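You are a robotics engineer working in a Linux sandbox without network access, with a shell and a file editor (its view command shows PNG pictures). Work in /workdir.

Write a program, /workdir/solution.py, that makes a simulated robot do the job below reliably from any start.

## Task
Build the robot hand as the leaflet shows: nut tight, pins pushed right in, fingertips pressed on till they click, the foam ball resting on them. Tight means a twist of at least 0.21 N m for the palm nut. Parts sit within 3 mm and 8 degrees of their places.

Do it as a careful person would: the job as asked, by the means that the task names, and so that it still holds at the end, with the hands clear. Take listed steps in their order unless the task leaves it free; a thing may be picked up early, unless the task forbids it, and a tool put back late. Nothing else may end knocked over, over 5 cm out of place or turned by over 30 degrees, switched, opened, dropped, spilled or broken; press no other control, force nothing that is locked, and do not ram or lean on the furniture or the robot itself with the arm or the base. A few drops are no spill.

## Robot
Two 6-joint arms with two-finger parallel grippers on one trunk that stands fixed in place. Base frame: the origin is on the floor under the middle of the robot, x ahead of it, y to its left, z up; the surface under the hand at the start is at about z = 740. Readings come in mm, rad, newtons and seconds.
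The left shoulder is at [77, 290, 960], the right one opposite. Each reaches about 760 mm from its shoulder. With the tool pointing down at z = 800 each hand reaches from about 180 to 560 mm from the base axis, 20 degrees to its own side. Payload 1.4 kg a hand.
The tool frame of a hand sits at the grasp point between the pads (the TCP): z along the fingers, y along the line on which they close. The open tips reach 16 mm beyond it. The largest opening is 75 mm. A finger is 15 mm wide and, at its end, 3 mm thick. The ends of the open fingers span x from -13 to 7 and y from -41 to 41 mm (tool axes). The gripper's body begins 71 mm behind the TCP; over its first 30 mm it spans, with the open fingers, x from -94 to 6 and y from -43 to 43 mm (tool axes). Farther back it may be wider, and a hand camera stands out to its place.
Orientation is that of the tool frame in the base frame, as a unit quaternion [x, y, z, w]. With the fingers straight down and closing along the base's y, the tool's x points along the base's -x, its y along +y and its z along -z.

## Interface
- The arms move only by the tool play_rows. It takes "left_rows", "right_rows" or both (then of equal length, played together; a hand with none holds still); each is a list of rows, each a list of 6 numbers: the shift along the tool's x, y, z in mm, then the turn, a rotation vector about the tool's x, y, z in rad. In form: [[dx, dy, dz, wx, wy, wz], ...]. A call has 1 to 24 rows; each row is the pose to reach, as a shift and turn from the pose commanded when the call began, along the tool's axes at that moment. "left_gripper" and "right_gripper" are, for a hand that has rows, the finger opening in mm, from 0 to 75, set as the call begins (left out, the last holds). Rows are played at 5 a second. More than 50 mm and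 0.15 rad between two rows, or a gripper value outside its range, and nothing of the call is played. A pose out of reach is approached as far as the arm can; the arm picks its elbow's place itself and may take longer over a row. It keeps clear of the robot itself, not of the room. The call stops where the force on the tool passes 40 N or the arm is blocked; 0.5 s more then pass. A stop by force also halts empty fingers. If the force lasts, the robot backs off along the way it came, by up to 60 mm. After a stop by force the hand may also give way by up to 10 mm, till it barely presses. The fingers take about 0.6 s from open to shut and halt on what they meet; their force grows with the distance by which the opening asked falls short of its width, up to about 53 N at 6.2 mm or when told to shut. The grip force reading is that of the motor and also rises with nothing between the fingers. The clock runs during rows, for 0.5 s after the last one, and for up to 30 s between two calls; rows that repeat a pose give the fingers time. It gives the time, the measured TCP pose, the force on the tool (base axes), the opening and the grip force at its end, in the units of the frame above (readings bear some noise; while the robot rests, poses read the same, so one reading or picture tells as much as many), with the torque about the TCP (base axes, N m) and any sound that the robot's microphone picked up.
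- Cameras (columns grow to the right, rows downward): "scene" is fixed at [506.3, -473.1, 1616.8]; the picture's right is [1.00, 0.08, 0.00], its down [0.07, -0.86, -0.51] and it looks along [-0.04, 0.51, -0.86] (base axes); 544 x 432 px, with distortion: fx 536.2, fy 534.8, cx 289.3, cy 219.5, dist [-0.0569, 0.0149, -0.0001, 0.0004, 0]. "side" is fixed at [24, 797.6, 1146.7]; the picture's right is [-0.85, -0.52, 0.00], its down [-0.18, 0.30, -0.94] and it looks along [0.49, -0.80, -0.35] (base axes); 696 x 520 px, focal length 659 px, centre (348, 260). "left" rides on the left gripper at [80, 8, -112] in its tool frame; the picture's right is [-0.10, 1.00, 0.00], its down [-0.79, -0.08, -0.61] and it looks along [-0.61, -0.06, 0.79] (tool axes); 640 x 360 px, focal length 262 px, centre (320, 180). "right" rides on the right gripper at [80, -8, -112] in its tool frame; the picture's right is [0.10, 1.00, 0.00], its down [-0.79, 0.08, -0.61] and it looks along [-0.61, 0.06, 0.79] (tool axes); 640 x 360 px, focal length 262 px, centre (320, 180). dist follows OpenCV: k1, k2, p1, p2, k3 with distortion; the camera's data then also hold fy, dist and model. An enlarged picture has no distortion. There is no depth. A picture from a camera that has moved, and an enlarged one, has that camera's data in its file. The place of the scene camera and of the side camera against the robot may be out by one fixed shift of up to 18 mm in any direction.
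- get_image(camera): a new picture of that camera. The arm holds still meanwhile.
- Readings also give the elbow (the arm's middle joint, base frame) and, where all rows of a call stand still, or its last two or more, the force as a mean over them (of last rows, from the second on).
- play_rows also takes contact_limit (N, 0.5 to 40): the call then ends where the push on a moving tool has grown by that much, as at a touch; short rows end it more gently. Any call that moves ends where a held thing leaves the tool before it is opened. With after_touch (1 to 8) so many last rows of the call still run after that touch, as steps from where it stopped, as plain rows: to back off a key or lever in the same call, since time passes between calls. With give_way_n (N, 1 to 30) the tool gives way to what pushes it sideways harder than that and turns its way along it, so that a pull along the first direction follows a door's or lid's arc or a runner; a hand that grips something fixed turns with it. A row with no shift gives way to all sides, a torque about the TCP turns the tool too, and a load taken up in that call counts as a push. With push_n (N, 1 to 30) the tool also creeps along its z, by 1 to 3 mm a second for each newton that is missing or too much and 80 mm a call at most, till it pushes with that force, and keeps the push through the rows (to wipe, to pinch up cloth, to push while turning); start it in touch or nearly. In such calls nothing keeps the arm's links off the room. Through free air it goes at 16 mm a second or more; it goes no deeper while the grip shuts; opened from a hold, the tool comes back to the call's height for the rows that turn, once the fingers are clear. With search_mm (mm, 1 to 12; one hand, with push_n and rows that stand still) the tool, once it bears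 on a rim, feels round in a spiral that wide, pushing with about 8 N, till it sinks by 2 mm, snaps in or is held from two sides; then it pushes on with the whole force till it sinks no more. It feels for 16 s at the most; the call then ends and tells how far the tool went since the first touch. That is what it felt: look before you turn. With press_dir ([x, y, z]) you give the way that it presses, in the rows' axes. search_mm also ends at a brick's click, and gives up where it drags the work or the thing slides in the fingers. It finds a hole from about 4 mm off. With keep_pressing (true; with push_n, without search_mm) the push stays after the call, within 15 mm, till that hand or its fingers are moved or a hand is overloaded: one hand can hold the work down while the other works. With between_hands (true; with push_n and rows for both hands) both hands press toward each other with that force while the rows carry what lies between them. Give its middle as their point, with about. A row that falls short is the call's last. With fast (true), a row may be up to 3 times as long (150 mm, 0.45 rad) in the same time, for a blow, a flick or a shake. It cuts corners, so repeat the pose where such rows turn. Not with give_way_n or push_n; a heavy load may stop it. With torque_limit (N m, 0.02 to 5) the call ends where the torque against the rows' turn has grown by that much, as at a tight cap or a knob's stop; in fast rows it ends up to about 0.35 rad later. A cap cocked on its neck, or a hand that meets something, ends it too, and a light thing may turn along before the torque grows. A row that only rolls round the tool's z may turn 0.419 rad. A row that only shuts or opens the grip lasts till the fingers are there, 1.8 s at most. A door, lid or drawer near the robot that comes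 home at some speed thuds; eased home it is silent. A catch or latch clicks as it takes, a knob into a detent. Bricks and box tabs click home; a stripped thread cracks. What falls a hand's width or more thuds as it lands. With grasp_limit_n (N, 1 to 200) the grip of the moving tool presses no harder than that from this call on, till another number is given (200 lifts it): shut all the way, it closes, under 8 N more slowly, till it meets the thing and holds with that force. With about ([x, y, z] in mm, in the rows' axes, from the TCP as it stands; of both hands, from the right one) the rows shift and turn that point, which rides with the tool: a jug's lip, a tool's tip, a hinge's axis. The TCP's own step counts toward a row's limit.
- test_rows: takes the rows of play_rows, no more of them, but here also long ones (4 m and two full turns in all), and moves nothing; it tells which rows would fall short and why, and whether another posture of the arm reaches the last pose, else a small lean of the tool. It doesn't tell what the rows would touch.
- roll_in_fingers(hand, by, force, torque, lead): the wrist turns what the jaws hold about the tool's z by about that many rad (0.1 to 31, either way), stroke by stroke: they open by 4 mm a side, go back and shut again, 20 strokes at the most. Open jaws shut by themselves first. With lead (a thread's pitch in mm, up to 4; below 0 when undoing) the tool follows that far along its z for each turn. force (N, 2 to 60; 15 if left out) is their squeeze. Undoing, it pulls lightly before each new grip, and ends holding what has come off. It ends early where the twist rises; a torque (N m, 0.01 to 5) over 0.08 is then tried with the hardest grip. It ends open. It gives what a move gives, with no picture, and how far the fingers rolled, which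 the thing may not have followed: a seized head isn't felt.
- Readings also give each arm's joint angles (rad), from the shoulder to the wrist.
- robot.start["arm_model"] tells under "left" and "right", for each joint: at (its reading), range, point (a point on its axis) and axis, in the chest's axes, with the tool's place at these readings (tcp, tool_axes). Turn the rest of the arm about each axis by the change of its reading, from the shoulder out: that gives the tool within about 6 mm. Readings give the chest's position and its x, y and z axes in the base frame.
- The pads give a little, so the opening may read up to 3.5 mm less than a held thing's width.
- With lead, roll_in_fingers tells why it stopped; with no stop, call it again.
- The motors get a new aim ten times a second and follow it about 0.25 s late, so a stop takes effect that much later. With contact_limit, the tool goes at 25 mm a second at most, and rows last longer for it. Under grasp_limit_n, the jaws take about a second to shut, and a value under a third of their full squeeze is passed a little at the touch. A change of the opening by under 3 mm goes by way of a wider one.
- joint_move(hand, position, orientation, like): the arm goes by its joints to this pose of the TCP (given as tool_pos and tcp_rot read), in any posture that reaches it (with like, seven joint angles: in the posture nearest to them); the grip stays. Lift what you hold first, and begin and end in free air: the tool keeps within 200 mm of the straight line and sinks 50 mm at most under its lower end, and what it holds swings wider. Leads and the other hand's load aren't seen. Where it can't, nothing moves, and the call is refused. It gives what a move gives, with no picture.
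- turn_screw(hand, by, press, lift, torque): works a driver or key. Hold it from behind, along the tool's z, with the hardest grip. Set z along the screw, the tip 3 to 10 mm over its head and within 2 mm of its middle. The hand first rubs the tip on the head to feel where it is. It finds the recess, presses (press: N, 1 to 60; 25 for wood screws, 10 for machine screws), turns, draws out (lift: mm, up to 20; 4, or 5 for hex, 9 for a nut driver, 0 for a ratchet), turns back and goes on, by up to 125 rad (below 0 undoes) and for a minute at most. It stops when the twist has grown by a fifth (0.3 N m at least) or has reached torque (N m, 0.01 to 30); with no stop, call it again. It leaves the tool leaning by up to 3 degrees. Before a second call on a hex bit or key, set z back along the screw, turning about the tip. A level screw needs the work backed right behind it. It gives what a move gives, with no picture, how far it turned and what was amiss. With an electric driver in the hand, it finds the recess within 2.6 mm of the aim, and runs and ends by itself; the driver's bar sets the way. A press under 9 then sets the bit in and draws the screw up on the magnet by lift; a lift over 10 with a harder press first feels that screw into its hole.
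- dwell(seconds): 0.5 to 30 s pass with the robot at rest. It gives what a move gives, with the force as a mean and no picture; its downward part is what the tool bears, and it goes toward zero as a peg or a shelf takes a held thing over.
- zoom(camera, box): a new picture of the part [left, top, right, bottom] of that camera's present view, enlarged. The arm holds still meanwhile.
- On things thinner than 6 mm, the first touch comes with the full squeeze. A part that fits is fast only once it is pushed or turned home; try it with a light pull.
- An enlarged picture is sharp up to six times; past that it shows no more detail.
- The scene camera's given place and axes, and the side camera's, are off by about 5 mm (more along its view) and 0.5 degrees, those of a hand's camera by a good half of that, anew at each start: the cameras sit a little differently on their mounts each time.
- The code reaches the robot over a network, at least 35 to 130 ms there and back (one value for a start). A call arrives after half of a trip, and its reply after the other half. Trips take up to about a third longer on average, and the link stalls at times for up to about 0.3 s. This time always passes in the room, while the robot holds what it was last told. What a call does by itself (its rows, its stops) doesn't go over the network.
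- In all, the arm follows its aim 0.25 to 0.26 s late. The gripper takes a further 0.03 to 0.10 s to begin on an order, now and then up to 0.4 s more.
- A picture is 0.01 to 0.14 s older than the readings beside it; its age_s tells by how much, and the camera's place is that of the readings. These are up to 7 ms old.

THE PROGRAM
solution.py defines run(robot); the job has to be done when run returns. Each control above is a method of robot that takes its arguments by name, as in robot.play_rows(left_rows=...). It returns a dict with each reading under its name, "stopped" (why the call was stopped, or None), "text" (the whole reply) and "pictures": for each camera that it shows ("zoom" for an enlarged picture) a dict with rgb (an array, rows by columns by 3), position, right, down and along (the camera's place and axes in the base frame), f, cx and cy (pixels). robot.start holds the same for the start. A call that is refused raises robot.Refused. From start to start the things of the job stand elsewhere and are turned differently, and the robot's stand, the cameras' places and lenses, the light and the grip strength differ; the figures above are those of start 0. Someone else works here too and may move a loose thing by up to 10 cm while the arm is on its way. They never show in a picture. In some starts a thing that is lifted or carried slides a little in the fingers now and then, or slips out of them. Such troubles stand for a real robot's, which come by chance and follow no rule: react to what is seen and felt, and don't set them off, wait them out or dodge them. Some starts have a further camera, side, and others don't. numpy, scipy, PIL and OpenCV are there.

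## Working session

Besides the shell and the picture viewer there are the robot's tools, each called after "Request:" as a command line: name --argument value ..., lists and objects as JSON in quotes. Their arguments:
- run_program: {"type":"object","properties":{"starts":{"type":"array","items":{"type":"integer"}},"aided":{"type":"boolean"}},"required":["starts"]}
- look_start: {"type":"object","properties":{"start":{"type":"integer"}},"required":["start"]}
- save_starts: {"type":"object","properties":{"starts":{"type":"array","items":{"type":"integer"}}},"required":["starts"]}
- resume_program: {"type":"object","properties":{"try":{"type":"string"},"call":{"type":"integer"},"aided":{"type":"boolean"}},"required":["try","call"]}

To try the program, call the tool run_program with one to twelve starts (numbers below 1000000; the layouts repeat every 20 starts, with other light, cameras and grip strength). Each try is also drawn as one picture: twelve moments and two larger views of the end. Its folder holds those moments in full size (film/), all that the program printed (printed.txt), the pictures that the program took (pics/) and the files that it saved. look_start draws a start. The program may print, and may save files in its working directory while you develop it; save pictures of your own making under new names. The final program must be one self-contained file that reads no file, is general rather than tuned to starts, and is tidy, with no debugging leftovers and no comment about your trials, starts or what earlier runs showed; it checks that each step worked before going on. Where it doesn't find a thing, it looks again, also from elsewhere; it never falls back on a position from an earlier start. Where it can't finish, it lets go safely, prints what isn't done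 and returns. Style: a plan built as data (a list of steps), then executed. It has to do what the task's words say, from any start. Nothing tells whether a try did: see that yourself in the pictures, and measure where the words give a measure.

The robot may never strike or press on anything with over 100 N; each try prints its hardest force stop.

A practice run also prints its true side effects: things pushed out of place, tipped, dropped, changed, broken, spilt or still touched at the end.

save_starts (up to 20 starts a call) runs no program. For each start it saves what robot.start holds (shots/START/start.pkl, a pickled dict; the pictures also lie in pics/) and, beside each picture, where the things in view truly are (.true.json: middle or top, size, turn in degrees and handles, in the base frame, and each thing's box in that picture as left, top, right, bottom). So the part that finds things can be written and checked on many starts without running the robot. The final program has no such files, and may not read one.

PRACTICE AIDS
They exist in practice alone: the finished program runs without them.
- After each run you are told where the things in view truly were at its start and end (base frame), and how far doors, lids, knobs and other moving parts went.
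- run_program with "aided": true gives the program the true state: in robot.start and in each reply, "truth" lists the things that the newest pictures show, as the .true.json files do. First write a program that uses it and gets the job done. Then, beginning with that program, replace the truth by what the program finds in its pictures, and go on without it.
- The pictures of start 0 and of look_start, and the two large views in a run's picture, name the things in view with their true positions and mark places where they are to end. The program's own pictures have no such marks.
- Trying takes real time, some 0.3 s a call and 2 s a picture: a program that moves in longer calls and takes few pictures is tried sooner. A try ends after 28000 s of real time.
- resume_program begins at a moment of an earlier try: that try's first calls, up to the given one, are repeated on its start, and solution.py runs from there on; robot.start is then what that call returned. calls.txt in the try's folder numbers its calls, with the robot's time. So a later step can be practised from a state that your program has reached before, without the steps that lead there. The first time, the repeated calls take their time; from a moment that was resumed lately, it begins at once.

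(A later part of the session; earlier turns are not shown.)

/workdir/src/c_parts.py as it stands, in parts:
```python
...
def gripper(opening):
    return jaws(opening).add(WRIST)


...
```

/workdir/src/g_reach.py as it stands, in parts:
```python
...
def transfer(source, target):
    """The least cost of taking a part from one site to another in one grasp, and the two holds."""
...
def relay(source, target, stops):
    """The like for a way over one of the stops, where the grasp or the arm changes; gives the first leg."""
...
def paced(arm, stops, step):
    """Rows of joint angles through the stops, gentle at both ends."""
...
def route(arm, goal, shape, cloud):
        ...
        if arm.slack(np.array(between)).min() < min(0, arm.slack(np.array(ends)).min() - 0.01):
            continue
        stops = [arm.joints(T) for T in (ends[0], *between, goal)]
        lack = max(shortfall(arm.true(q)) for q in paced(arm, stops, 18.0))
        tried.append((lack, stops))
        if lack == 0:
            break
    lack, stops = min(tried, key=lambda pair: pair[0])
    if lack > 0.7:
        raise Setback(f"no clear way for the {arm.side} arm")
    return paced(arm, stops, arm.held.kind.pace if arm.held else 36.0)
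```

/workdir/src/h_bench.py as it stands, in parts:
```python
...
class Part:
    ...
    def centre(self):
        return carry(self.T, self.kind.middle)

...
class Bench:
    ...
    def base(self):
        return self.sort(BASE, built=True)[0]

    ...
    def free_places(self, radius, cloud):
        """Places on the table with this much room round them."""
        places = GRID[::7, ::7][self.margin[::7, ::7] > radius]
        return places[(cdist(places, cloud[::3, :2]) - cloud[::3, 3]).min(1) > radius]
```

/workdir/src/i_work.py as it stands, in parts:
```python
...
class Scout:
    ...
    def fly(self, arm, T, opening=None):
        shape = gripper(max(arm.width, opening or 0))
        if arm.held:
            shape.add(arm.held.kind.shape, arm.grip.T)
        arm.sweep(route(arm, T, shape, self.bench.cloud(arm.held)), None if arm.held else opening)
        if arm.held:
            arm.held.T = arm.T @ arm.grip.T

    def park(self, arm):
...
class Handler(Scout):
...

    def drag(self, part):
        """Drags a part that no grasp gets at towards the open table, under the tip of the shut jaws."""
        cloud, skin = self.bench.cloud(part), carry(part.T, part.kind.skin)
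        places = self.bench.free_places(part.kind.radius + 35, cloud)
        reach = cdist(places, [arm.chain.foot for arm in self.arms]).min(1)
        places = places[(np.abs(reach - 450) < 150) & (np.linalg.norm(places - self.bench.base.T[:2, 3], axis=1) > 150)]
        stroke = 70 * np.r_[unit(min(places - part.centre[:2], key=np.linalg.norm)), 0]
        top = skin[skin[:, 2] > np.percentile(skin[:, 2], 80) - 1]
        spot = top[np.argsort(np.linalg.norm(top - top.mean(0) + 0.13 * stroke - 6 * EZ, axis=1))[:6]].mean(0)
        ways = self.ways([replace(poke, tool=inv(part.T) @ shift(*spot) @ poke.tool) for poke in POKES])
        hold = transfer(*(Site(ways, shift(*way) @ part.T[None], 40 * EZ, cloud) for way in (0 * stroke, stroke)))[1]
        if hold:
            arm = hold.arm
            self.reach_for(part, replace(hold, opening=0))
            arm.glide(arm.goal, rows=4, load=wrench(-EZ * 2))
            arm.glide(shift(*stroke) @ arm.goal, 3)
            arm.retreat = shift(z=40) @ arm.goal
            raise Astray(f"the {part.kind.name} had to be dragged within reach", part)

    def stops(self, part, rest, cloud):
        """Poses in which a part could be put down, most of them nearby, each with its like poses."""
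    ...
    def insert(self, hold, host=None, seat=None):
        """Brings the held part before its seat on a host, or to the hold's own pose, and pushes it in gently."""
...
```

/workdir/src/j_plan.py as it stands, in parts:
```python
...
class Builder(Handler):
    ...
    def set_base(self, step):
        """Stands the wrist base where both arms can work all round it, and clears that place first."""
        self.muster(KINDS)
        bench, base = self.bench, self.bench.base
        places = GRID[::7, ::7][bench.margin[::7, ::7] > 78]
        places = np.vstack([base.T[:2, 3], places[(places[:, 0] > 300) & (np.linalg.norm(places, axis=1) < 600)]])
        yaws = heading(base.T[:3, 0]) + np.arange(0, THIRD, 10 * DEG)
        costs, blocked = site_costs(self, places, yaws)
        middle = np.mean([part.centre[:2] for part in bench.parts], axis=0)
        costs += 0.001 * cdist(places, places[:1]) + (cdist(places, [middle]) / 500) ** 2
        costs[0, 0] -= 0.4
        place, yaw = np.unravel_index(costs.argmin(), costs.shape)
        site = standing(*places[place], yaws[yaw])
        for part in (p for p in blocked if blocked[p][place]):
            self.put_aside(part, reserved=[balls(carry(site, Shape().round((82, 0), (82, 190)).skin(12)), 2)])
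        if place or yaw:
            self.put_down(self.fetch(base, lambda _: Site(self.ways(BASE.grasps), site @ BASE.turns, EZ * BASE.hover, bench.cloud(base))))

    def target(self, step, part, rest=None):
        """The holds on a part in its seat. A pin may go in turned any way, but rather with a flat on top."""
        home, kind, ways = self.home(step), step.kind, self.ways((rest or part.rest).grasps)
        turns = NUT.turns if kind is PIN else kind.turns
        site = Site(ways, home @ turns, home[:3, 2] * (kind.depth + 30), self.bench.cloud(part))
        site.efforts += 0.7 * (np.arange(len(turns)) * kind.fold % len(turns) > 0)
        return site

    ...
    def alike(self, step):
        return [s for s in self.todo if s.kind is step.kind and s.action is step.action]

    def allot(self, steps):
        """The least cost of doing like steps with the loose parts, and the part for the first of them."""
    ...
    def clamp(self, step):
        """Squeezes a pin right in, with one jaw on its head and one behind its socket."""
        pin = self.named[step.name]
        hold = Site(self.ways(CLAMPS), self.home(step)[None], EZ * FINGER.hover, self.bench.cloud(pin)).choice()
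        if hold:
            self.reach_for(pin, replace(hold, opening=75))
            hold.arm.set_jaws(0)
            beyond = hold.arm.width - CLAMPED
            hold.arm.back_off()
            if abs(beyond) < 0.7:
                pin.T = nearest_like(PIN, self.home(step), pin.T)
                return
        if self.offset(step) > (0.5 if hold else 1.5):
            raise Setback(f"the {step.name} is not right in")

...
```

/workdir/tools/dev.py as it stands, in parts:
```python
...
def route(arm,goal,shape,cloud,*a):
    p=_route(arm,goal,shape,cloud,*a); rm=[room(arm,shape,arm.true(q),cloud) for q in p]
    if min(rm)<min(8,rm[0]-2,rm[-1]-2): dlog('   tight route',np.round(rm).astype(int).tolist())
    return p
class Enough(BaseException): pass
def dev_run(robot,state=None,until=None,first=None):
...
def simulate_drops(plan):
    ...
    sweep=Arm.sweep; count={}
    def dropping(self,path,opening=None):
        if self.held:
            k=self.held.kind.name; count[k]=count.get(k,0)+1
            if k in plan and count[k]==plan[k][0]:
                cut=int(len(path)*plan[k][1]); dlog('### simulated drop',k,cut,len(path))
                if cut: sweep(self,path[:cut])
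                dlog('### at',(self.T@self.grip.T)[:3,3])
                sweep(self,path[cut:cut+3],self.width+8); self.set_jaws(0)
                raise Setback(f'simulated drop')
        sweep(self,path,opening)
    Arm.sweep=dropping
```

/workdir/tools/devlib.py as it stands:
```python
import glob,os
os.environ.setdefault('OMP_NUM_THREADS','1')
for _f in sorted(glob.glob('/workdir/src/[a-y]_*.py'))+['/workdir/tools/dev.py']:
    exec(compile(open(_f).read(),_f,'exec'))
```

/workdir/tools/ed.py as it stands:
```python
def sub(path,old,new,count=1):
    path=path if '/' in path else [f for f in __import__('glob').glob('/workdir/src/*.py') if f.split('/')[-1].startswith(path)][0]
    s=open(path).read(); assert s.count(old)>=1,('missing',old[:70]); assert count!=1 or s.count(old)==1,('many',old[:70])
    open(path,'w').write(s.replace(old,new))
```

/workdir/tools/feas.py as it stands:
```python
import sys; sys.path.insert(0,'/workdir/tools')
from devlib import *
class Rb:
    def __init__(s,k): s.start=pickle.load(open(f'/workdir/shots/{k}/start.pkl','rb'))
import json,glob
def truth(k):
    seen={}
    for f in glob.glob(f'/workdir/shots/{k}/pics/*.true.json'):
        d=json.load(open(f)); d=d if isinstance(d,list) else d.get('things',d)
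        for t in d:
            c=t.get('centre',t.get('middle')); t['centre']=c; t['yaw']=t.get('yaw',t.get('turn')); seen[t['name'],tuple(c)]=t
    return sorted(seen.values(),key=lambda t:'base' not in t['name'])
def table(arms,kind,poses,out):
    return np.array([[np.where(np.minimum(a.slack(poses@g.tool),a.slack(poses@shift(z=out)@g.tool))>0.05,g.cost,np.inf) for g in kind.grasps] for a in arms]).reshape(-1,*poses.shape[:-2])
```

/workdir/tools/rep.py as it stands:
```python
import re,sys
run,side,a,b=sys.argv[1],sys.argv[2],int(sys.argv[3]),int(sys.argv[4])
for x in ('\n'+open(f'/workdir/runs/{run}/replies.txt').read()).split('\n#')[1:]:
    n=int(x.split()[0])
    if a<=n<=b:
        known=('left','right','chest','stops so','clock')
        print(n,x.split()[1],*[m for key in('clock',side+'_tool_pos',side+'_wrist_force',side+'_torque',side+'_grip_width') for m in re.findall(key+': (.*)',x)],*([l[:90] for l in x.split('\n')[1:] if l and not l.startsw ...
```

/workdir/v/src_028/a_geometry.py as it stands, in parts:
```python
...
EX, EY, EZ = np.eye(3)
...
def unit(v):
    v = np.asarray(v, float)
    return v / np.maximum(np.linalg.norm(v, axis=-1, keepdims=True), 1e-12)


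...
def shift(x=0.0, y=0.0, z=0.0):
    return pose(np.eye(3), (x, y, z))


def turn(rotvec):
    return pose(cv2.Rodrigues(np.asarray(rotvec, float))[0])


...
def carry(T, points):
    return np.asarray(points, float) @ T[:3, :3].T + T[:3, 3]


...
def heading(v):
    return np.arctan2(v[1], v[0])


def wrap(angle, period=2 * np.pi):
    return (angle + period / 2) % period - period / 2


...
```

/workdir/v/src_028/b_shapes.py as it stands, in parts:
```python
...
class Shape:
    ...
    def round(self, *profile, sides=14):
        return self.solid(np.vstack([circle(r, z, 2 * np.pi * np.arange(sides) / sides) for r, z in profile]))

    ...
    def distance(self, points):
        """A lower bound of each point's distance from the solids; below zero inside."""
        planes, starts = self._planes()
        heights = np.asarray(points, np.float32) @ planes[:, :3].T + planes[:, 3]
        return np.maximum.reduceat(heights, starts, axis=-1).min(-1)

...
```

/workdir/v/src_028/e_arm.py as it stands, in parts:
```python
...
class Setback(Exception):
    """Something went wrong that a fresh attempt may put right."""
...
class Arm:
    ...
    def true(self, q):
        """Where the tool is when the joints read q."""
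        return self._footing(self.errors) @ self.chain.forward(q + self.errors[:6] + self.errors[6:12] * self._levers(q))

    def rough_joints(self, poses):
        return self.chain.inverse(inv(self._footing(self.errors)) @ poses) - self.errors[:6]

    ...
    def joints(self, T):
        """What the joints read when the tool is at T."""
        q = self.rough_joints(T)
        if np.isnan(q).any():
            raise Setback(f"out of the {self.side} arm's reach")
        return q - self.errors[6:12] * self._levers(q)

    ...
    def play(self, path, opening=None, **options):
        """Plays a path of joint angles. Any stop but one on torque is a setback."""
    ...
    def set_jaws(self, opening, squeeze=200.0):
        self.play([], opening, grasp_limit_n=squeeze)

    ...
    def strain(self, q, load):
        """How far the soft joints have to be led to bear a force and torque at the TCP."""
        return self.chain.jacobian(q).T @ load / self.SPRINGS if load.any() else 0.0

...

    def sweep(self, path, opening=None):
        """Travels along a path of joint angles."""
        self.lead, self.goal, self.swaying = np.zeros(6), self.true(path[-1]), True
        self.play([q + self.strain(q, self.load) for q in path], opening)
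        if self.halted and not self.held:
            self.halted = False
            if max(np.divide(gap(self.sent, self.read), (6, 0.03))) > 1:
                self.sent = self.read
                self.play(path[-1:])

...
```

```bash
cd /workdir; python tools/rep.py 030_start72 left 72 80;  python tools/rep.py 030_start72 left 99 103; python tools/rep.py 030_start72 left 125 128; awk '/^#77 /,/^#78 /' runs/030_start72/replies.txt | cut -c1-200| grep -v right_; grep "  fit" runs/030_start72/dev.txt | sed -n 43,75p | cut -c1-130; grep -h "pick wrist base" runs/02[5-9]*/dev.txt runs/030*/dev.txt | awk '{print $6}' | sort -n | uniq -c
```

```text
72 play_rows 118.5 [488.9, 262.7, 824.2] [1.2, -0.4, 1.1] [-0.02, 0.03, -0.02] 28.4
73 play_rows 119.3 [488.4, 262.8, 822.2] [0.4, 0.5, 0.4] [0.02, 0.03, -0.01] 28.4
74 play_rows 120.2 [487.7, 263.6, 821.7] [-0.3, 0.5, 0.4] [-0.04, 0.1, -0.07] 7.6
75 play_rows 121.6 [489.2, 262.8, 823.6] [-3.8, 0.7, -5.4] [-0.09, -0.11, -0.07] 7.6
76 play_rows 126.9 [479.5, -33.9, 968.0] [1.8, -1.7, -12.1] [0.08, 0.08, 0.0] 7.6
77 play_rows 131.8 [254.9, -248.7, 827.2] [-1.4, 0.6, -7.9] [0.07, -0.19, 0.04] 7.6 stopped in row 19 (left hand): the arm was blocked; the commanded pose is now the measured
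78 play_rows 137.2 [469.4, -30.1, 945.5] [1.8, -0.9, -11.8] [0.08, 0.14, 0.0] 7.6
79 play_rows 141.3 [484.2, 275.2, 871.6] [0.1, -0.4, -11.3] [0.01, 0.17, 0.04] 7.6
80 play_rows 142.1 [484.1, 275.0, 871.6] [-0.1, -0.3, -12.3] [0.01, 0.17, 0.01] 7.6
99 play_rows 164.7 [481.7, 271.9, 823.1] [-2.9, 0.8, -5.9] [-0.01, -0.15, 0.06] 7.6
100 play_rows 169.8 [479.4, -28.1, 967.8] [0.5, -2.5, -11.4] [0.07, 0.07, 0.0] 7.6
101 play_rows 174.7 [260.2, -250.5, 827.3] [-1.6, 2.2, -3.7] [0.1, -0.28, 0.09] 7.6 stopped in row 19 (left hand): the arm was blocked; the commanded pose is now the measured
102 play_rows 179.8 [472.0, -30.0, 945.7] [1.4, -0.9, -11.7] [0.03, 0.13, -0.04] 7.6
103 play_rows 183.9 [484.5, 272.8, 872.2] [-0.1, 0.4, -11.9] [-0.05, 0.18, 0.02] 7.6
125 play_rows 214.5 [562.1, 118.0, 1051.9] [-4.1, 1.4, -14.5] [0.04, 0.1, 0.01] 7.6
126 play_rows 219.1 [377.7, -207.8, 948.5] [-0.2, -0.5, -16.7] [0.07, 0.07, 0.02] 7.6 stopped in row 17 (left hand): the arm was blocked; the commanded pose is now the measured
127 play_rows 222.6 [522.2, 60.0, 952.6] [-1.8, 1.3, -13.5] [0.02, -0.01, 0.01] 7.6
128 play_rows 225.9 [494.4, 263.9, 862.1] [-1.7, 0.3, -11.4] [0.04, 0.16, -0.03] 7.6
#77 play_rows clock: 131.8
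left_tool_pos: [254.9, -248.7, 827.2]
left_tcp_rot: [0.572, 0.785, -0.149, 0.187]
left_wrist_force: [-1.4, 0.6, -7.9]
left_torque: [0.07, -0.19, 0.04]
left_grip_width: 7.6
left_gripper_force: 59.6
left_joint angles: [1.222, 1.127, 0.0, 0.735, 0.798, 1.532, -0.03]
left_elbow: [149.0, 57.1, 1073.2]
left joints allow a turn about the tool's z of: [2.094, -2.094]
chest position: [-0.1, -0.1, 960.1]
chest axes: [[1.0, 0.0, 0.0], [0.0, 1.0, 0.0001], [0.0, -0.0001, 1.0]]
stops so far: 1
stopped in row 19 (left hand): the arm was blocked; the commanded pose is now the measured one
#78 play_rows clock: 137.2
  fit 43 c81 t=142 l wrist base* s=0.74 n=1036 d=[ 3.7 -0.7  0.8] r=[-1.7 -9.4  0.1] z=50.7 tilt=[-8.8 -0.5]
  fit 44 c92 t=158 l wrist base s=0.85 n=754 d=[-0.5 -1.5 -0. ] r=[ 0.  -0.  -0.1] z=-0.0 tilt=[-0. -0.]
  fit 45 c95 t=160 l wrist base s=0.80 n=900 d=[-0.3 -0.4 -0.3] r=[ 0.   0.1 -0. ] z=-0.3 tilt=[ 0.  -0.1]
  fit 46 c105 t=185 l wrist base* s=0.70 n=1024 d=[3.3 0.6 0.7] r=[ 1.3 -9.1  1.2] z=52.5 tilt=[-8.2 -3.8]
  fit 47 c105 t=185 l wrist base* s=0.71 n=1029 d=[3.4 0.6 0.6] r=[ 1.3 -9.2  1.2] z=52.4 tilt=[-8.3 -3.8]
  fit 48 c117 t=202 l wrist base s=0.85 n=732 d=[-0.7 -1.5 -0.3] r=[0.1 0.1 0.5] z=-0.3 tilt=[ 0.1 -0.1]
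  fit 49 c119 t=203 l wrist base s=0.78 n=901 d=[-0.2 -0.3 -0.5] r=[ 0.1  0.2 -0. ] z=-0.8 tilt=[ 0.3 -0.2]
  fit 50 c130 t=227 l wrist base* s=0.72 n=945 d=[0.5 0.  0.9] r=[ 0.1 -0.4 -0.1] z=42.1 tilt=[-2.   1.7]
  fit 51 c130 t=227 l wrist base* s=0.72 n=945 d=[0.5 0.  0.9] r=[ 0.1 -0.4 -0.1] z=42.1 tilt=[-2.   1.7]
  fit 52 c142 t=244 l wrist base s=0.75 n=1211 d=[-0.   0.9  0.3] r=[0.  0.  0.3] z=0.3 tilt=[ 0. -0.]
  fit 53 c144 t=246 l wrist base s=0.73 n=1166 d=[ 0.4  0.1 -0.4] r=[-0. -0. -0.] z=-0.1 tilt=[ 0. -0.]
  fit 54 c151 t=254 l wrist base* s=0.71 n=1103 d=[-0.2  0.   0.2] r=[0.1 0.1 0.2] z=43.1 tilt=[0.5 0.3]
  fit 55 c151 t=254 l wrist base* s=0.71 n=1103 d=[-0.2  0.   0.2] r=[0.1 0.  0.2] z=43.2 tilt=[0.5 0.3]
  fit 56 c161 t=276 r wrist base s=0.09 n=763 d=[  9.8 -24.   -4.2] r=[-0.  -2.5 -8.9] z=-4.1 tilt=[-2.5  0.2]
  fit 57 c176 t=306 l pin s=0.71 n=146 d=[ 2.8 -2.4 -0.7] r=[-0.4 -0.6  2.5] z=6.9 tilt=[-57.    5.6]
  fit 58 c178 t=308 l pin s=0.66 n=140 d=[-0.3 -0.5 -0.2] r=[ 0.1 -0.1 -0.2] z=6.7 tilt=[-57.    5.7]
  fit 59 c187 t=316 l pin* s=0.65 n=111 d=[-0.3 -0.   1. ] r=[ 5.1 -1.6 -0.1] z=43.5 tilt=[-49.9  28.2]
  fit 60 c187 t=316 l pin* s=0.66 n=111 d=[-0.8  0.3  1.5] r=[ 5.6 -1.3 -0.2] z=44.1 tilt=[-49.8  28.3]
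  fit 61 c198 t=340 r pin s=0.69 n=160 d=[-3.4 -2.4  3.8] r=[ 1.  -0.  -0.8] z=10.6 tilt=[-45.6  34.6]
  fit 62 c200 t=341 r pin s=0.72 n=159 d=[ 0.2 -0.   0.4] r=[-0.1  0.2  0. ] z=10.9 tilt=[-45.7  34.6]
  fit 63 c207 t=352 r pin* s=0.70 n=127 d=[ 0.  -0.  -0.1] r=[ 0.3  0.1 -0.2] z=49.4 tilt=[ -0.6 -57.3]
  fit 64 c207 t=352 r pin* s=0.70 n=127 d=[ 0.   0.  -0.1] r=[ 0.3  0.1 -0.2] z=49.4 tilt=[ -0.6 -57.3]
  fit 65 c219 t=376 l pin s=0.74 n=159 d=[ 0.1 -1.7  3.8] r=[-0.1  0.7  1.3] z=9.5 tilt=[-49.3 -29.2]
  fit 66 c221 t=377 l pin s=0.75 n=159 d=[ 0.2 -0.3 -0. ] r=[-0.2 -0.1 -0. ] z=9.5 tilt=[-49.3 -29.2]
  fit 67 c228 t=384 l pin* s=0.71 n=127 d=[-0.2  0.  -0.2] r=[ 0.4 -0.1  0.2] z=48.4 tilt=[-57.3  -0.7]
  fit 68 c228 t=384 l pin* s=0.71 n=127 d=[-0.1  0.  -0.3] r=[ 0.5 -0.1  0.2] z=48.4 tilt=[-57.3  -0.6]
  fit 69 c236 t=396 l fingertip s=0.91 n=66 d=[ 1.5 -0.8  0.9] r=[-0.4 -0.2 -0.1] z=0.8 tilt=[-0.4  0.5]
  fit 70 c239 t=398 l fingertip s=0.87 n=66 d=[-0.   0.8  0.4] r=[0.  0.1 2.2] z=1.2 tilt=[-0.3  0.5]
  fit 71 c246 t=405 l fingertip* s=0.88 n=39 d=[ 0.1 -0.1  0.6] r=[ 0.2  0.5 -0. ] z=46.0 tilt=[ 0.2 -0.1]
  fit 72 c246 t=405 l fingertip* s=0.88 n=39 d=[0.  0.2 0.9] r=[-0.   0.4  0. ] z=46.3 tilt=[0.1 0.1]
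  fit 73 c254 t=416 l fingertip s=0.89 n=64 d=[ 0.1 -4.3  1.7] r=[-0.3 -0.1 -0.1] z=1.7 tilt=[-0.3  0.3]
  fit 74 c256 t=418 l fingertip s=0.88 n=64 d=[ 0.2  0.9 -0.2] r=[-0.4 -0.  -0.2] z=1.4 tilt=[-0.3  0.7]
  fit 75 c263 t=425 l fingertip* s=0.88 n=42 d=[-0.1  0.2  0.2] r=[0.9 0.5 0. ] z=45.5 tilt=[ 0.6 -0.6]
     22 -0
      1 0
      7 8
      2 15
      4 22
      1 28
      6 34
```

```bash
cd /workdir; cat > /tmp/r.py <<'E'
import sys; sys.path.insert(0,'/workdir/tools')
from last import *
def parts_room(arm,shape,T,cloud):
    cloud = np.vstack([cloud, arm.neighbour])
    local, points = carry(inv(T), cloud[:, :3]), shape.points()
    free = (shape.distance(local) - cloud[:, 3] - 4 * (local[:, 2] < -60)).min()
    links = arm.chain.links(arm.rough_joints(T))
    read = links[-1] @ arm.chain.tool
    elbow, knuckle, hinge = (carry(T @ inv(read) @ links[j], arm.chain.points[j]) for j in (2, 3, 4))
    motor, high = hinge + 0.75 * (hinge - carry(T, arm.chain.wrist)), cloud[cloud[:, 2] > TABLE + 70]
    b=[]
    for bone in (elbow - knuckle, motor - knuckle):
        along = np.clip((high[:, :3] - knuckle) @ bone / (bone @ bone), 0, 1)
        b.append((np.linalg.norm(high[:, :3] - knuckle - np.outer(along, bone), axis=1) - high[:, 3]).min() - 48)
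    above = carry(T, points[points[:, 2] < -40])[:, 2].min() - TABLE
    before = (carry(read, points) - arm.chain.points[0] - BOARD)[:, ::2].max(1).min() - 20
    return np.round([free,*b,above,before]).astype(int).tolist()
if __name__=='__main__':
  for run,text in (('030_start77','put the first pin'),('030_start60','put the second pin'),('030_start60','put the first pin'),('030_start64','put the first pin')):
    w=before(run,text); step=w.todo[0]
    part=w.allot(w.alike(step))[1]
    source,seat=w.source(part),w.target(step,part)
    cost,take,leave=transfer(source,seat)
    if cost>1.5:
        d,first,stop=relay(source,seat,w.stops(part,part.rest,source.cloud))
        if d+DETOUR<cost: take=first
    arm=take.arm; T=shift(z=take.hover)@take.T@take.grasp.tool
    print(run,part.centre,cost,arm.side,take.opening,arm.width,[a.side for a in w.out],arm.goal[:3,3])
    for o in (take.opening,max(arm.width,take.opening)):
        print('  ',o,[parts_room(arm,gripper(o),shift(z=z)@T,w.bench.cloud(None)) for z in (-40,0,35,80,150)])
    print('   start',parts_room(arm,gripper(o),arm.goal,w.bench.cloud(None)), arm.joints(arm.goal),arm.joints(T))
E
cp /tmp/r.py tools/rooms.py; python /tmp/r.py
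```

```text
030_start77 [ 285.2  -129.34  746.41] inf right 38.1 75.0 ['right'] [ 329.7  -108.05  921.95]
   38.1 [[8, 70, 3, 59, 25], [9, 101, 31, 99, 25], [14, 109, 59, 134, 38], [29, 104, 93, 179, 73], [64, 100, 152, 249, 97]]
   75.0 [[-3, 70, 3, 58, 25], [1, 101, 31, 98, 25], [-2, 109, 59, 133, 38], [20, 104, 93, 178, 73], [55, 100, 152, 248, 92]]
   start [35, 100, 185, 177, 66] [0.28 0.16 2.06 0.61 0.89 0.32] [0.52 0.5  2.03 0.75 1.41 0.74]
030_start60 [286.95 -71.61 744.8 ] inf right 38.1 75.1 ['left'] [ 101.77 -536.34 1030.01]
   38.1 [[7, 94, 11, 60, 11], [13, 97, 41, 100, 12], [19, 94, 68, 135, 13], [36, 91, 104, 180, 15], [52, 89, 166, 250, 62]]
   75.1 [[6, 94, 11, 60, 4], [3, 97, 41, 100, 5], [5, 94, 68, 135, 6], [18, 91, 104, 180, 15], [44, 89, 166, 250, 53]]
   start [42, 80, 193, 329, 91] [-1.37 -0.36  1.92  1.16  1.61  0.08] [ 0.97  0.41  2.11  0.64  1.55 -1.71]
030_start60 [286.95 -71.61 744.8 ] 0.4322799327339464 right 38.1 75.1 ['right'] [276.85  24.11 929.92]
   38.1 [[7, 94, 9, 60, 11], [12, 97, 39, 100, 12], [18, 94, 65, 135, 13], [35, 91, 101, 180, 15], [52, 89, 164, 250, 62]]
   75.1 [[5, 94, 9, 60, 4], [2, 97, 39, 100, 5], [5, 94, 65, 135, 6], [17, 91, 101, 180, 15], [43, 89, 164, 250, 53]]
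   start [41, 106, 95, 189, 30] [ 1.25  0.4   1.68  0.79  2.17 -0.36] [ 0.97  0.41  2.11  0.64  1.55 -1.71]
030_start64 [ 287.74 -118.06  747.9 ] 0.38141234211586894 right 38.1 74.7 ['right'] [370.95 -33.13 922.92]
   38.1 [[7, 106, 6, 63, 14], [25, 123, 37, 103, 15], [35, 118, 63, 138, 15], [44, 115, 100, 183, 19], [92, 111, 164, 253, 54]]
   74.7 [[8, 106, 6, 63, 1], [18, 123, 37, 103, 2], [27, 118, 63, 138, 2], [44, 115, 100, 183, 18], [84, 111, 164, 253, 51]]
   start [35, 134, 183, 182, 90] [0.45 0.33 1.81 0.61 0.94 0.47] [ 0.92  0.31  2.24  0.52  1.53 -1.16]
```

```bash
cd /workdir; cat > /tmp/r.py <<'E'
import sys; sys.path.insert(0,'/workdir/tools')
from last import *
from rooms import parts_room
w=before('030_start72','stand the wrist')
class Stop(Exception): pass
def pa(part,**k): print('aside',part.kind.name,part.centre)
w.put_aside=pa
def fetch(part,target):
    source,seat=w.source(part),target(part)
    print('site',seat.poses[0][:3,3],part.T[:3,3])
    print([round(float(source.cost(k)),1) for k in range(len(source.ways))])
    print([round(float(seat.cost(k)),1) for k in range(len(source.ways))])
    print(transfer(source,seat)[0])
    stops=w.stops(part,part.rest,source.cloud)
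    print(np.unique(stops[:,0,:2,3].round(),axis=0).astype(int).tolist())
    r=relay(source,seat,stops); print(r[0],r[2].T[:3,3])
    raise Stop
w.fetch=fetch
try: w.set_base(None)
except Stop: pass
E
python /tmp/r.py; cat src/h_bench.py
```

```text
site [ 392. -264.  740.] [498.87 273.46 740.  ]
[0.0, 0.0, 0.0, 0.1, 0.1, 0.2, 0.0, 0.0, 0.0, 0.1, 0.1, 0.2, 0.0, 0.0, 0.0, 0.1, 0.1, 0.2, 0.0, 0.0, 0.1, 0.1, 0.2, 0.2, 0.0, 0.0, 0.1, 0.1, 0.2, 0.3, 0.0, 0.0, 0.1, 0.1, 0.2, 0.2, inf, inf, inf, inf, inf, inf, inf, inf, inf, inf, inf, inf, inf, inf, inf, inf, inf, inf, inf, inf, inf, inf, inf, inf, inf, inf, inf, inf, inf, inf, inf, inf, inf, inf, inf, inf]
[inf, inf, inf, inf, inf, inf, inf, inf, inf, inf, inf, inf, inf, inf, inf, inf, inf, inf, inf, inf, inf, inf, inf, inf, inf, inf, inf, inf, inf, inf, inf, inf, inf, inf, inf, inf, 0.0, 0.0, 0.1, 0.1, 0.2, 0.3, 0.0, 0.0, 0.0, 0.1, 0.2, 0.4, 0.0, 0.0, 0.0, 0.1, 0.2, 0.5, 0.0, 0.0, 0.0, 0.1, 0.2, 0.4, 0.0, 0.0, 0.1, 0.1, 0.2, 0.3, 0.0, 0.0, 0.1, 0.1, 0.2, 0.3]
inf
[[287, -264], [371, -327], [413, 261], [413, 282], [434, 219], [434, 240], [434, 261], [434, 282], [434, 303], [455, 219], [455, 240], [455, 261], [455, 282], [455, 303], [455, 324], [476, 198], [476, 219], [476, 240], [476, 261], [476, 282], [476, 303], [476, 324], [476, 345], [497, 198], [497, 219], [497, 240], [497, 261], [497, 282], [497, 303], [497, 324], [497, 345], [518, 198], [518, 219], [518, 240], [518, 261], [518, 282], [518, 303], [518, 324], [518, 345], [539, 177], [539, 282], [539, 303], [539, 324], [539, 345], [581, 387], [644, 408]]
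0.5364432068703167 [ 287. -264.  740.]


# ---------------------------------------------------------------- what lies on the table

GOOD, FOUND = 0.45, 0.33


@dataclass(eq=False)
class Part:
    kind: Kind
    T: np.ndarray
    built: bool = False

    @property
    def centre(self):
        return carry(self.T, self.kind.middle)

    @property
    def rest(self):
        return self.kind.rest(self.T)


def joined(parts):
    """One shape of several parts, in the frame of the first."""
    shape = Shape()
    for part in parts:
        shape.add(part.kind.shape, inv(parts[0].T) @ part.T)
    return shape


def balls(centres, radius):
    return np.c_[centres, np.full(len(centres), float(radius))]


def inland(mask):
    """How far each cell lies inside a mask."""
    return CELL * cv2.distanceTransform(np.uint8(mask), cv2.DIST_L2, 5)


def enclosed(mask):
    cells = np.uint8(mask)
    return cv2.fillConvexPoly(cells, cv2.convexHull(cv2.findNonZero(cells)), 1) > 0 if mask.any() else mask


def largest(mask):
    labels = cv2.connectedComponents(np.uint8(mask))[1]
    return mask & (labels == np.bincount(labels[mask], minlength=1).argmax())


class Bench:
    """Keeps the places of the parts, of the free table and of the things round them."""

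    def __init__(self, arms):
        self.parts, self.margin = [], np.zeros(GRID.shape[:2])
        feet = np.array([arm.chain.points[0] for arm in arms])
        self.area = np.linalg.norm(GRID[:, :, None] - feet[:, :2], axis=3).min(2) < 830
        self.board = feet.mean(0) + BOARD
        board = self.board + corners((-80, -30), np.arange(-380, 381, 20), (-30, -85))
        self.fixtures = np.vstack([balls(board, 30), *(balls(feet + EZ * rise, 56) for rise in (10, 60, 110))])

    def sort(self, kind, built=False):
        return [p for p in self.parts if p.kind is kind and p.built == built]

    def missing(self, kind):
        return kind.count - sum(p.kind is kind for p in self.parts)

    @property
    def base(self):
        return self.sort(BASE, built=True)[0]

    @property
    def built(self):
        return [p for p in self.parts if p.built]

    @property
    def body(self):
        """The wrist base and the parts that sit on it without play."""
        return [p for kind in (BASE, MOTOR, PLATE, NUT, PIN) for p in self.sort(kind, built=True)]

    def extent(self):
        """The middle and the radius of what is built."""
        top = joined([self.base, *self.built]).points()[:, 2].max()
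        return carry(self.base.T, EZ * 0.45 * top), np.hypot(55, 0.45 * top)

    def move(self, part, T):
        """Gives a part a new pose; what is built together moves together."""
        change = from_row(to_row(T @ inv(part.T)))
        for other in self.built if part.built else [part]:
            other.T = change @ other.T

    def cloud(self, *without):
        skins = [balls(carry(p.T, p.kind.skin), 0 if p.built else 2) for p in self.parts if p not in without]
        return np.vstack([self.fixtures, *skins])

    def screens(self, view, centre, radius, *without):
        """The shapes of the parts that may stand before a ball of this radius."""
        sight = unit(view.T[:3, 3] - centre)
        found = []
        for part in self.parts:
            apart = part.centre - centre - max((part.centre - centre) @ sight, 0) * sight
            if np.linalg.norm(apart) < radius + part.kind.radius:
                found += holders(part.kind, part.T)
                if part not in without:
                    found.append(Shape().add(part.kind.shape, part.T, 1.5 if part.kind is FINGER and part.built else 0))
        return found

    def measure(self, arm, view, parts, prior, reach=2.5, guesses=None):
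        """Fits some parts as one body to a view from a hand; gives the pose of the first."""
        if parts[0].kind is FINGER:
            view = view.only((view.colours == BLUE) | shadow(view, TIP.shape, prior.T @ PEG @ shift(z=-5)))
        shape = joined(parts)
        points = carry(prior.T, shape.points())
        radius = np.linalg.norm(points - points.mean(0), axis=1).max()
        screens = [*self.screens(view, points.mean(0), radius, *parts), Shape().add(jaws(arm.width), arm.T)]
        fits = [refine(view, shape, prior, screens)]
        if reach > 2.5:
            grain = 0.5 + radius / 100
            starts = slide(view, shape, guesses or [prior.T], screens, reach, grain, level=parts[0] is not arm.held)
            fits += [refine(view, shape, prior, screens, start, 3 * grain) for start in starts[:2 + len(starts) // 8]]
        return max(fits, key=lambda fit: fit.merit - 0.05 * gap(fit.T, prior.T)[0])

    def discover(self, view, kinds, tumbled=False):
        """Looks all over a view for the parts that are missing; tells whether all are found."""
        for part in self.parts:
            view.colours[shadow(view, part.kind.shape, part.T, 3)] = KNOWN
        for kind in kinds:
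            while self.missing(kind):
                screens = [Shape().add(p.kind.shape, p.T) for p in self.parts if p.kind.radius > 24]
                fit = find(view, kind, kind.rests if tumbled else kind.rests[:1], self.area, screens)
                if fit.score < FOUND:
                    break
                view.colours[shadow(view, kind.shape, fit.T, 1)] = KNOWN
                part = Part(kind, fit.T, kind is BASE)
                if all(np.linalg.norm(p.centre - part.centre) > 15 for p in self.sort(kind)):
                    self.parts.append(part)
        return not any(map(self.missing, kinds))

    def rediscover(self, view):
        """Looks all over a view for what is built."""
        whole = replace(BASE, shape=joined([self.base, *(p for p in self.built if p.kind is not BASE)]), fold=1, gloss=0.25)
        fit = find(view, whole, whole.rests, self.area)
        if fit.score > FOUND:
            self.move(self.base, fit.T)
        return fit.score > FOUND

    def chart(self, view):
        """Maps the free table, the leaflet that leans back on it and the yellow bin."""
        for part in self.parts:
            view.colours[shadow(view, part.kind.shape, part.T, 4)] = DARK if part.kind in (FINGER, BALL) else GREEN

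        def patches(colour, size):
            cells = np.uint8(from_above(view, view.colours == colour, TABLE) > 0.5)
            cells = cv2.morphologyEx(cells, cv2.MORPH_CLOSE, np.ones((size, size)))
            return cv2.morphologyEx(cells, cv2.MORPH_OPEN, np.ones((size + 4, size + 4))) > 0

        free = largest(patches(GREEN, 3))
        covered = (inland(enclosed(free)) > 15) & ~free & (np.linalg.norm(GRID, axis=2) > 520)
        leaflet = largest(patches(LIGHT, 9) & covered) * np.minimum(1.9 * inland(~free), 340)
        columns = np.dstack([GRID, np.maximum(leaflet, patches(BRASS, 9) * 130)])[::4, ::4].reshape(-1, 3)
        stacks = [(x, y, TABLE + z) for x, y, high in columns for z in np.arange(high, max(high - 50, 0), -14)]
        self.fixtures = np.vstack([self.fixtures, balls(np.reshape(stacks, (-1, 3)), 7)])
        self.margin, self.area = inland(free), self.area & (free | ~enclosed(leaflet > 0))

    def free_places(self, radius, cloud):
        """Places on the table with this much room round them."""
        places = GRID[::7, ::7][self.margin[::7, ::7] > radius]
        return places[(cdist(places, cloud[::3, :2]) - cloud[::3, 3]).min(1) > radius]
```

```bash
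cd /workdir; python - <<'E'
import sys; sys.path.insert(0,'tools')
from ed import sub
sub('i_','''        shape = gripper(max(arm.width, opening or 0))
        if arm.held:
            shape.add(arm.held.kind.shape, arm.grip.T)
        arm.sweep(route(arm, T, shape, self.bench.cloud(arm.held)), None if arm.held else opening)
        if arm.held:
            arm.held.T = arm.T @ arm.grip.T
''','''        """Takes the tool to T. Empty jaws narrow before they set out, or widen when they are there."""
        change = 0 if opening is None or arm.held else opening - arm.width
        if change < -1:
            arm.set_jaws(opening)
        shape = gripper(arm.width)
        if arm.held:
            shape.add(arm.held.kind.shape, arm.grip.T)
        arm.sweep(route(arm, T, shape, self.bench.cloud(arm.held)))
        if change > 1:
            arm.set_jaws(opening)
        if arm.held:
            arm.held.T = arm.T @ arm.grip.T
''')
sub('e_','def sweep(self, path, opening=None):','def sweep(self, path):')
sub('e_','for q in path], opening)','for q in path])')
sub('g_','''    if lack > 0.7:
        raise Setback(f"no clear way for the {arm.side} arm")
    return paced(arm, stops, arm.held.kind.pace if arm.held else 36.0)''','''    if lack > 0.9:
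        raise Setback(f"no clear way for the {arm.side} arm")
    return paced(arm, stops, 10.0 if lack > 0.3 else arm.held.kind.pace if arm.held else 36.0)''')
sub('j_','''            beyond = hold.arm.width - CLAMPED
''','''            beyond, hold.arm.clear = hold.arm.width - CLAMPED, hold.opening
''')
sub('j_','''        places = np.vstack([base.T[:2, 3], places[(places[:, 0] > 300) & (np.linalg.norm(places, axis=1) < 600)]])
''','''        reach = np.linalg.norm(places - self.nearest_foot(base), axis=1)
        places = np.vstack([base.T[:2, 3], places[(places[:, 0] > 300) & (reach < 500)]])
''')
sub('i_','''        cloud, skin = self.bench.cloud(part), carry(part.T, part.kind.skin)
        places = self.bench.free_places(part.kind.radius + 35, cloud)
        reach = cdist(places, [arm.chain.foot for arm in self.arms]).min(1)
        places = places[(np.abs(reach - 450) < 150) & (np.linalg.norm(places - self.bench.base.T[:2, 3], axis=1) > 150)]
        stroke = 70 * np.r_[unit(min(places - part.centre[:2], key=np.linalg.norm)), 0]
''','''        cloud, skin = self.bench.cloud(part), carry(part.T, part.kind.skin)
        stroke = 70 * turn(EZ * self.way_out(part, cloud))[:3, 0]
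''')
sub('i_','''    def drag(self, part):
''','''    def nearest_foot(self, part):
        return min((arm.chain.foot for arm in self.arms), key=lambda foot: np.linalg.norm(foot - part.centre[:2]))

    def way_out(self, part, cloud):
        """The heading that brings a part nearer or into the open; along or square to one that can roll."""
        foot = self.nearest_foot(part)
        way = foot - part.centre[:2]
        if np.linalg.norm(way) < 620:
            places = self.bench.free_places(part.kind.radius + 35, cloud)
            reach, apart = cdist([foot, self.bench.base.T[:2, 3]], places)
            way = min(places[(np.abs(reach - 450) < 150) & (apart > 150)] - part.centre[:2], key=np.linalg.norm)
        rolls = part.kind.fold > 3 and abs(part.T[2, 2]) < 0.5
        return heading(way) - rolls * wrap(heading(way) - heading(part.T[:3, 2]), np.pi / 2)

    def drag(self, part):
''')
s=open('tools/dev.py').read()
s=s.replace('def dropping(self,path,opening=None):','def dropping(self,path):').replace("sweep(self,path[cut:cut+3],self.width+8); self.set_jaws(0)","self.goal=self.true(path[cut:cut+3][-1]); self.play([q+self.strain(q,self.load) for q in path[cut:cut+3]],self.width+8); self.set_jaws(0)").replace("        sweep(self,path,opening)","        sweep(self,path)")
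open('tools/dev.py','w').write(s)
E
grep -n "def wrap" -A3 src/a_geometry.py
cat > solution.py <<'E'
import sys; sys.path.insert(0,'/workdir/tools')
from devlib import *
def run(robot): dev_run(robot,until='third motor')
E
timeout 300 python tools/dry.py 12 17
```

```text
77:def wrap(angle, period=2 * np.pi):
78-    return (angle + period / 2) % period - period / 2
79-
80-
12 left 0 calls 494 looks 150 t 888 cpu 83
17 left 0 calls 464 looks 149 t 821 cpu 86
```

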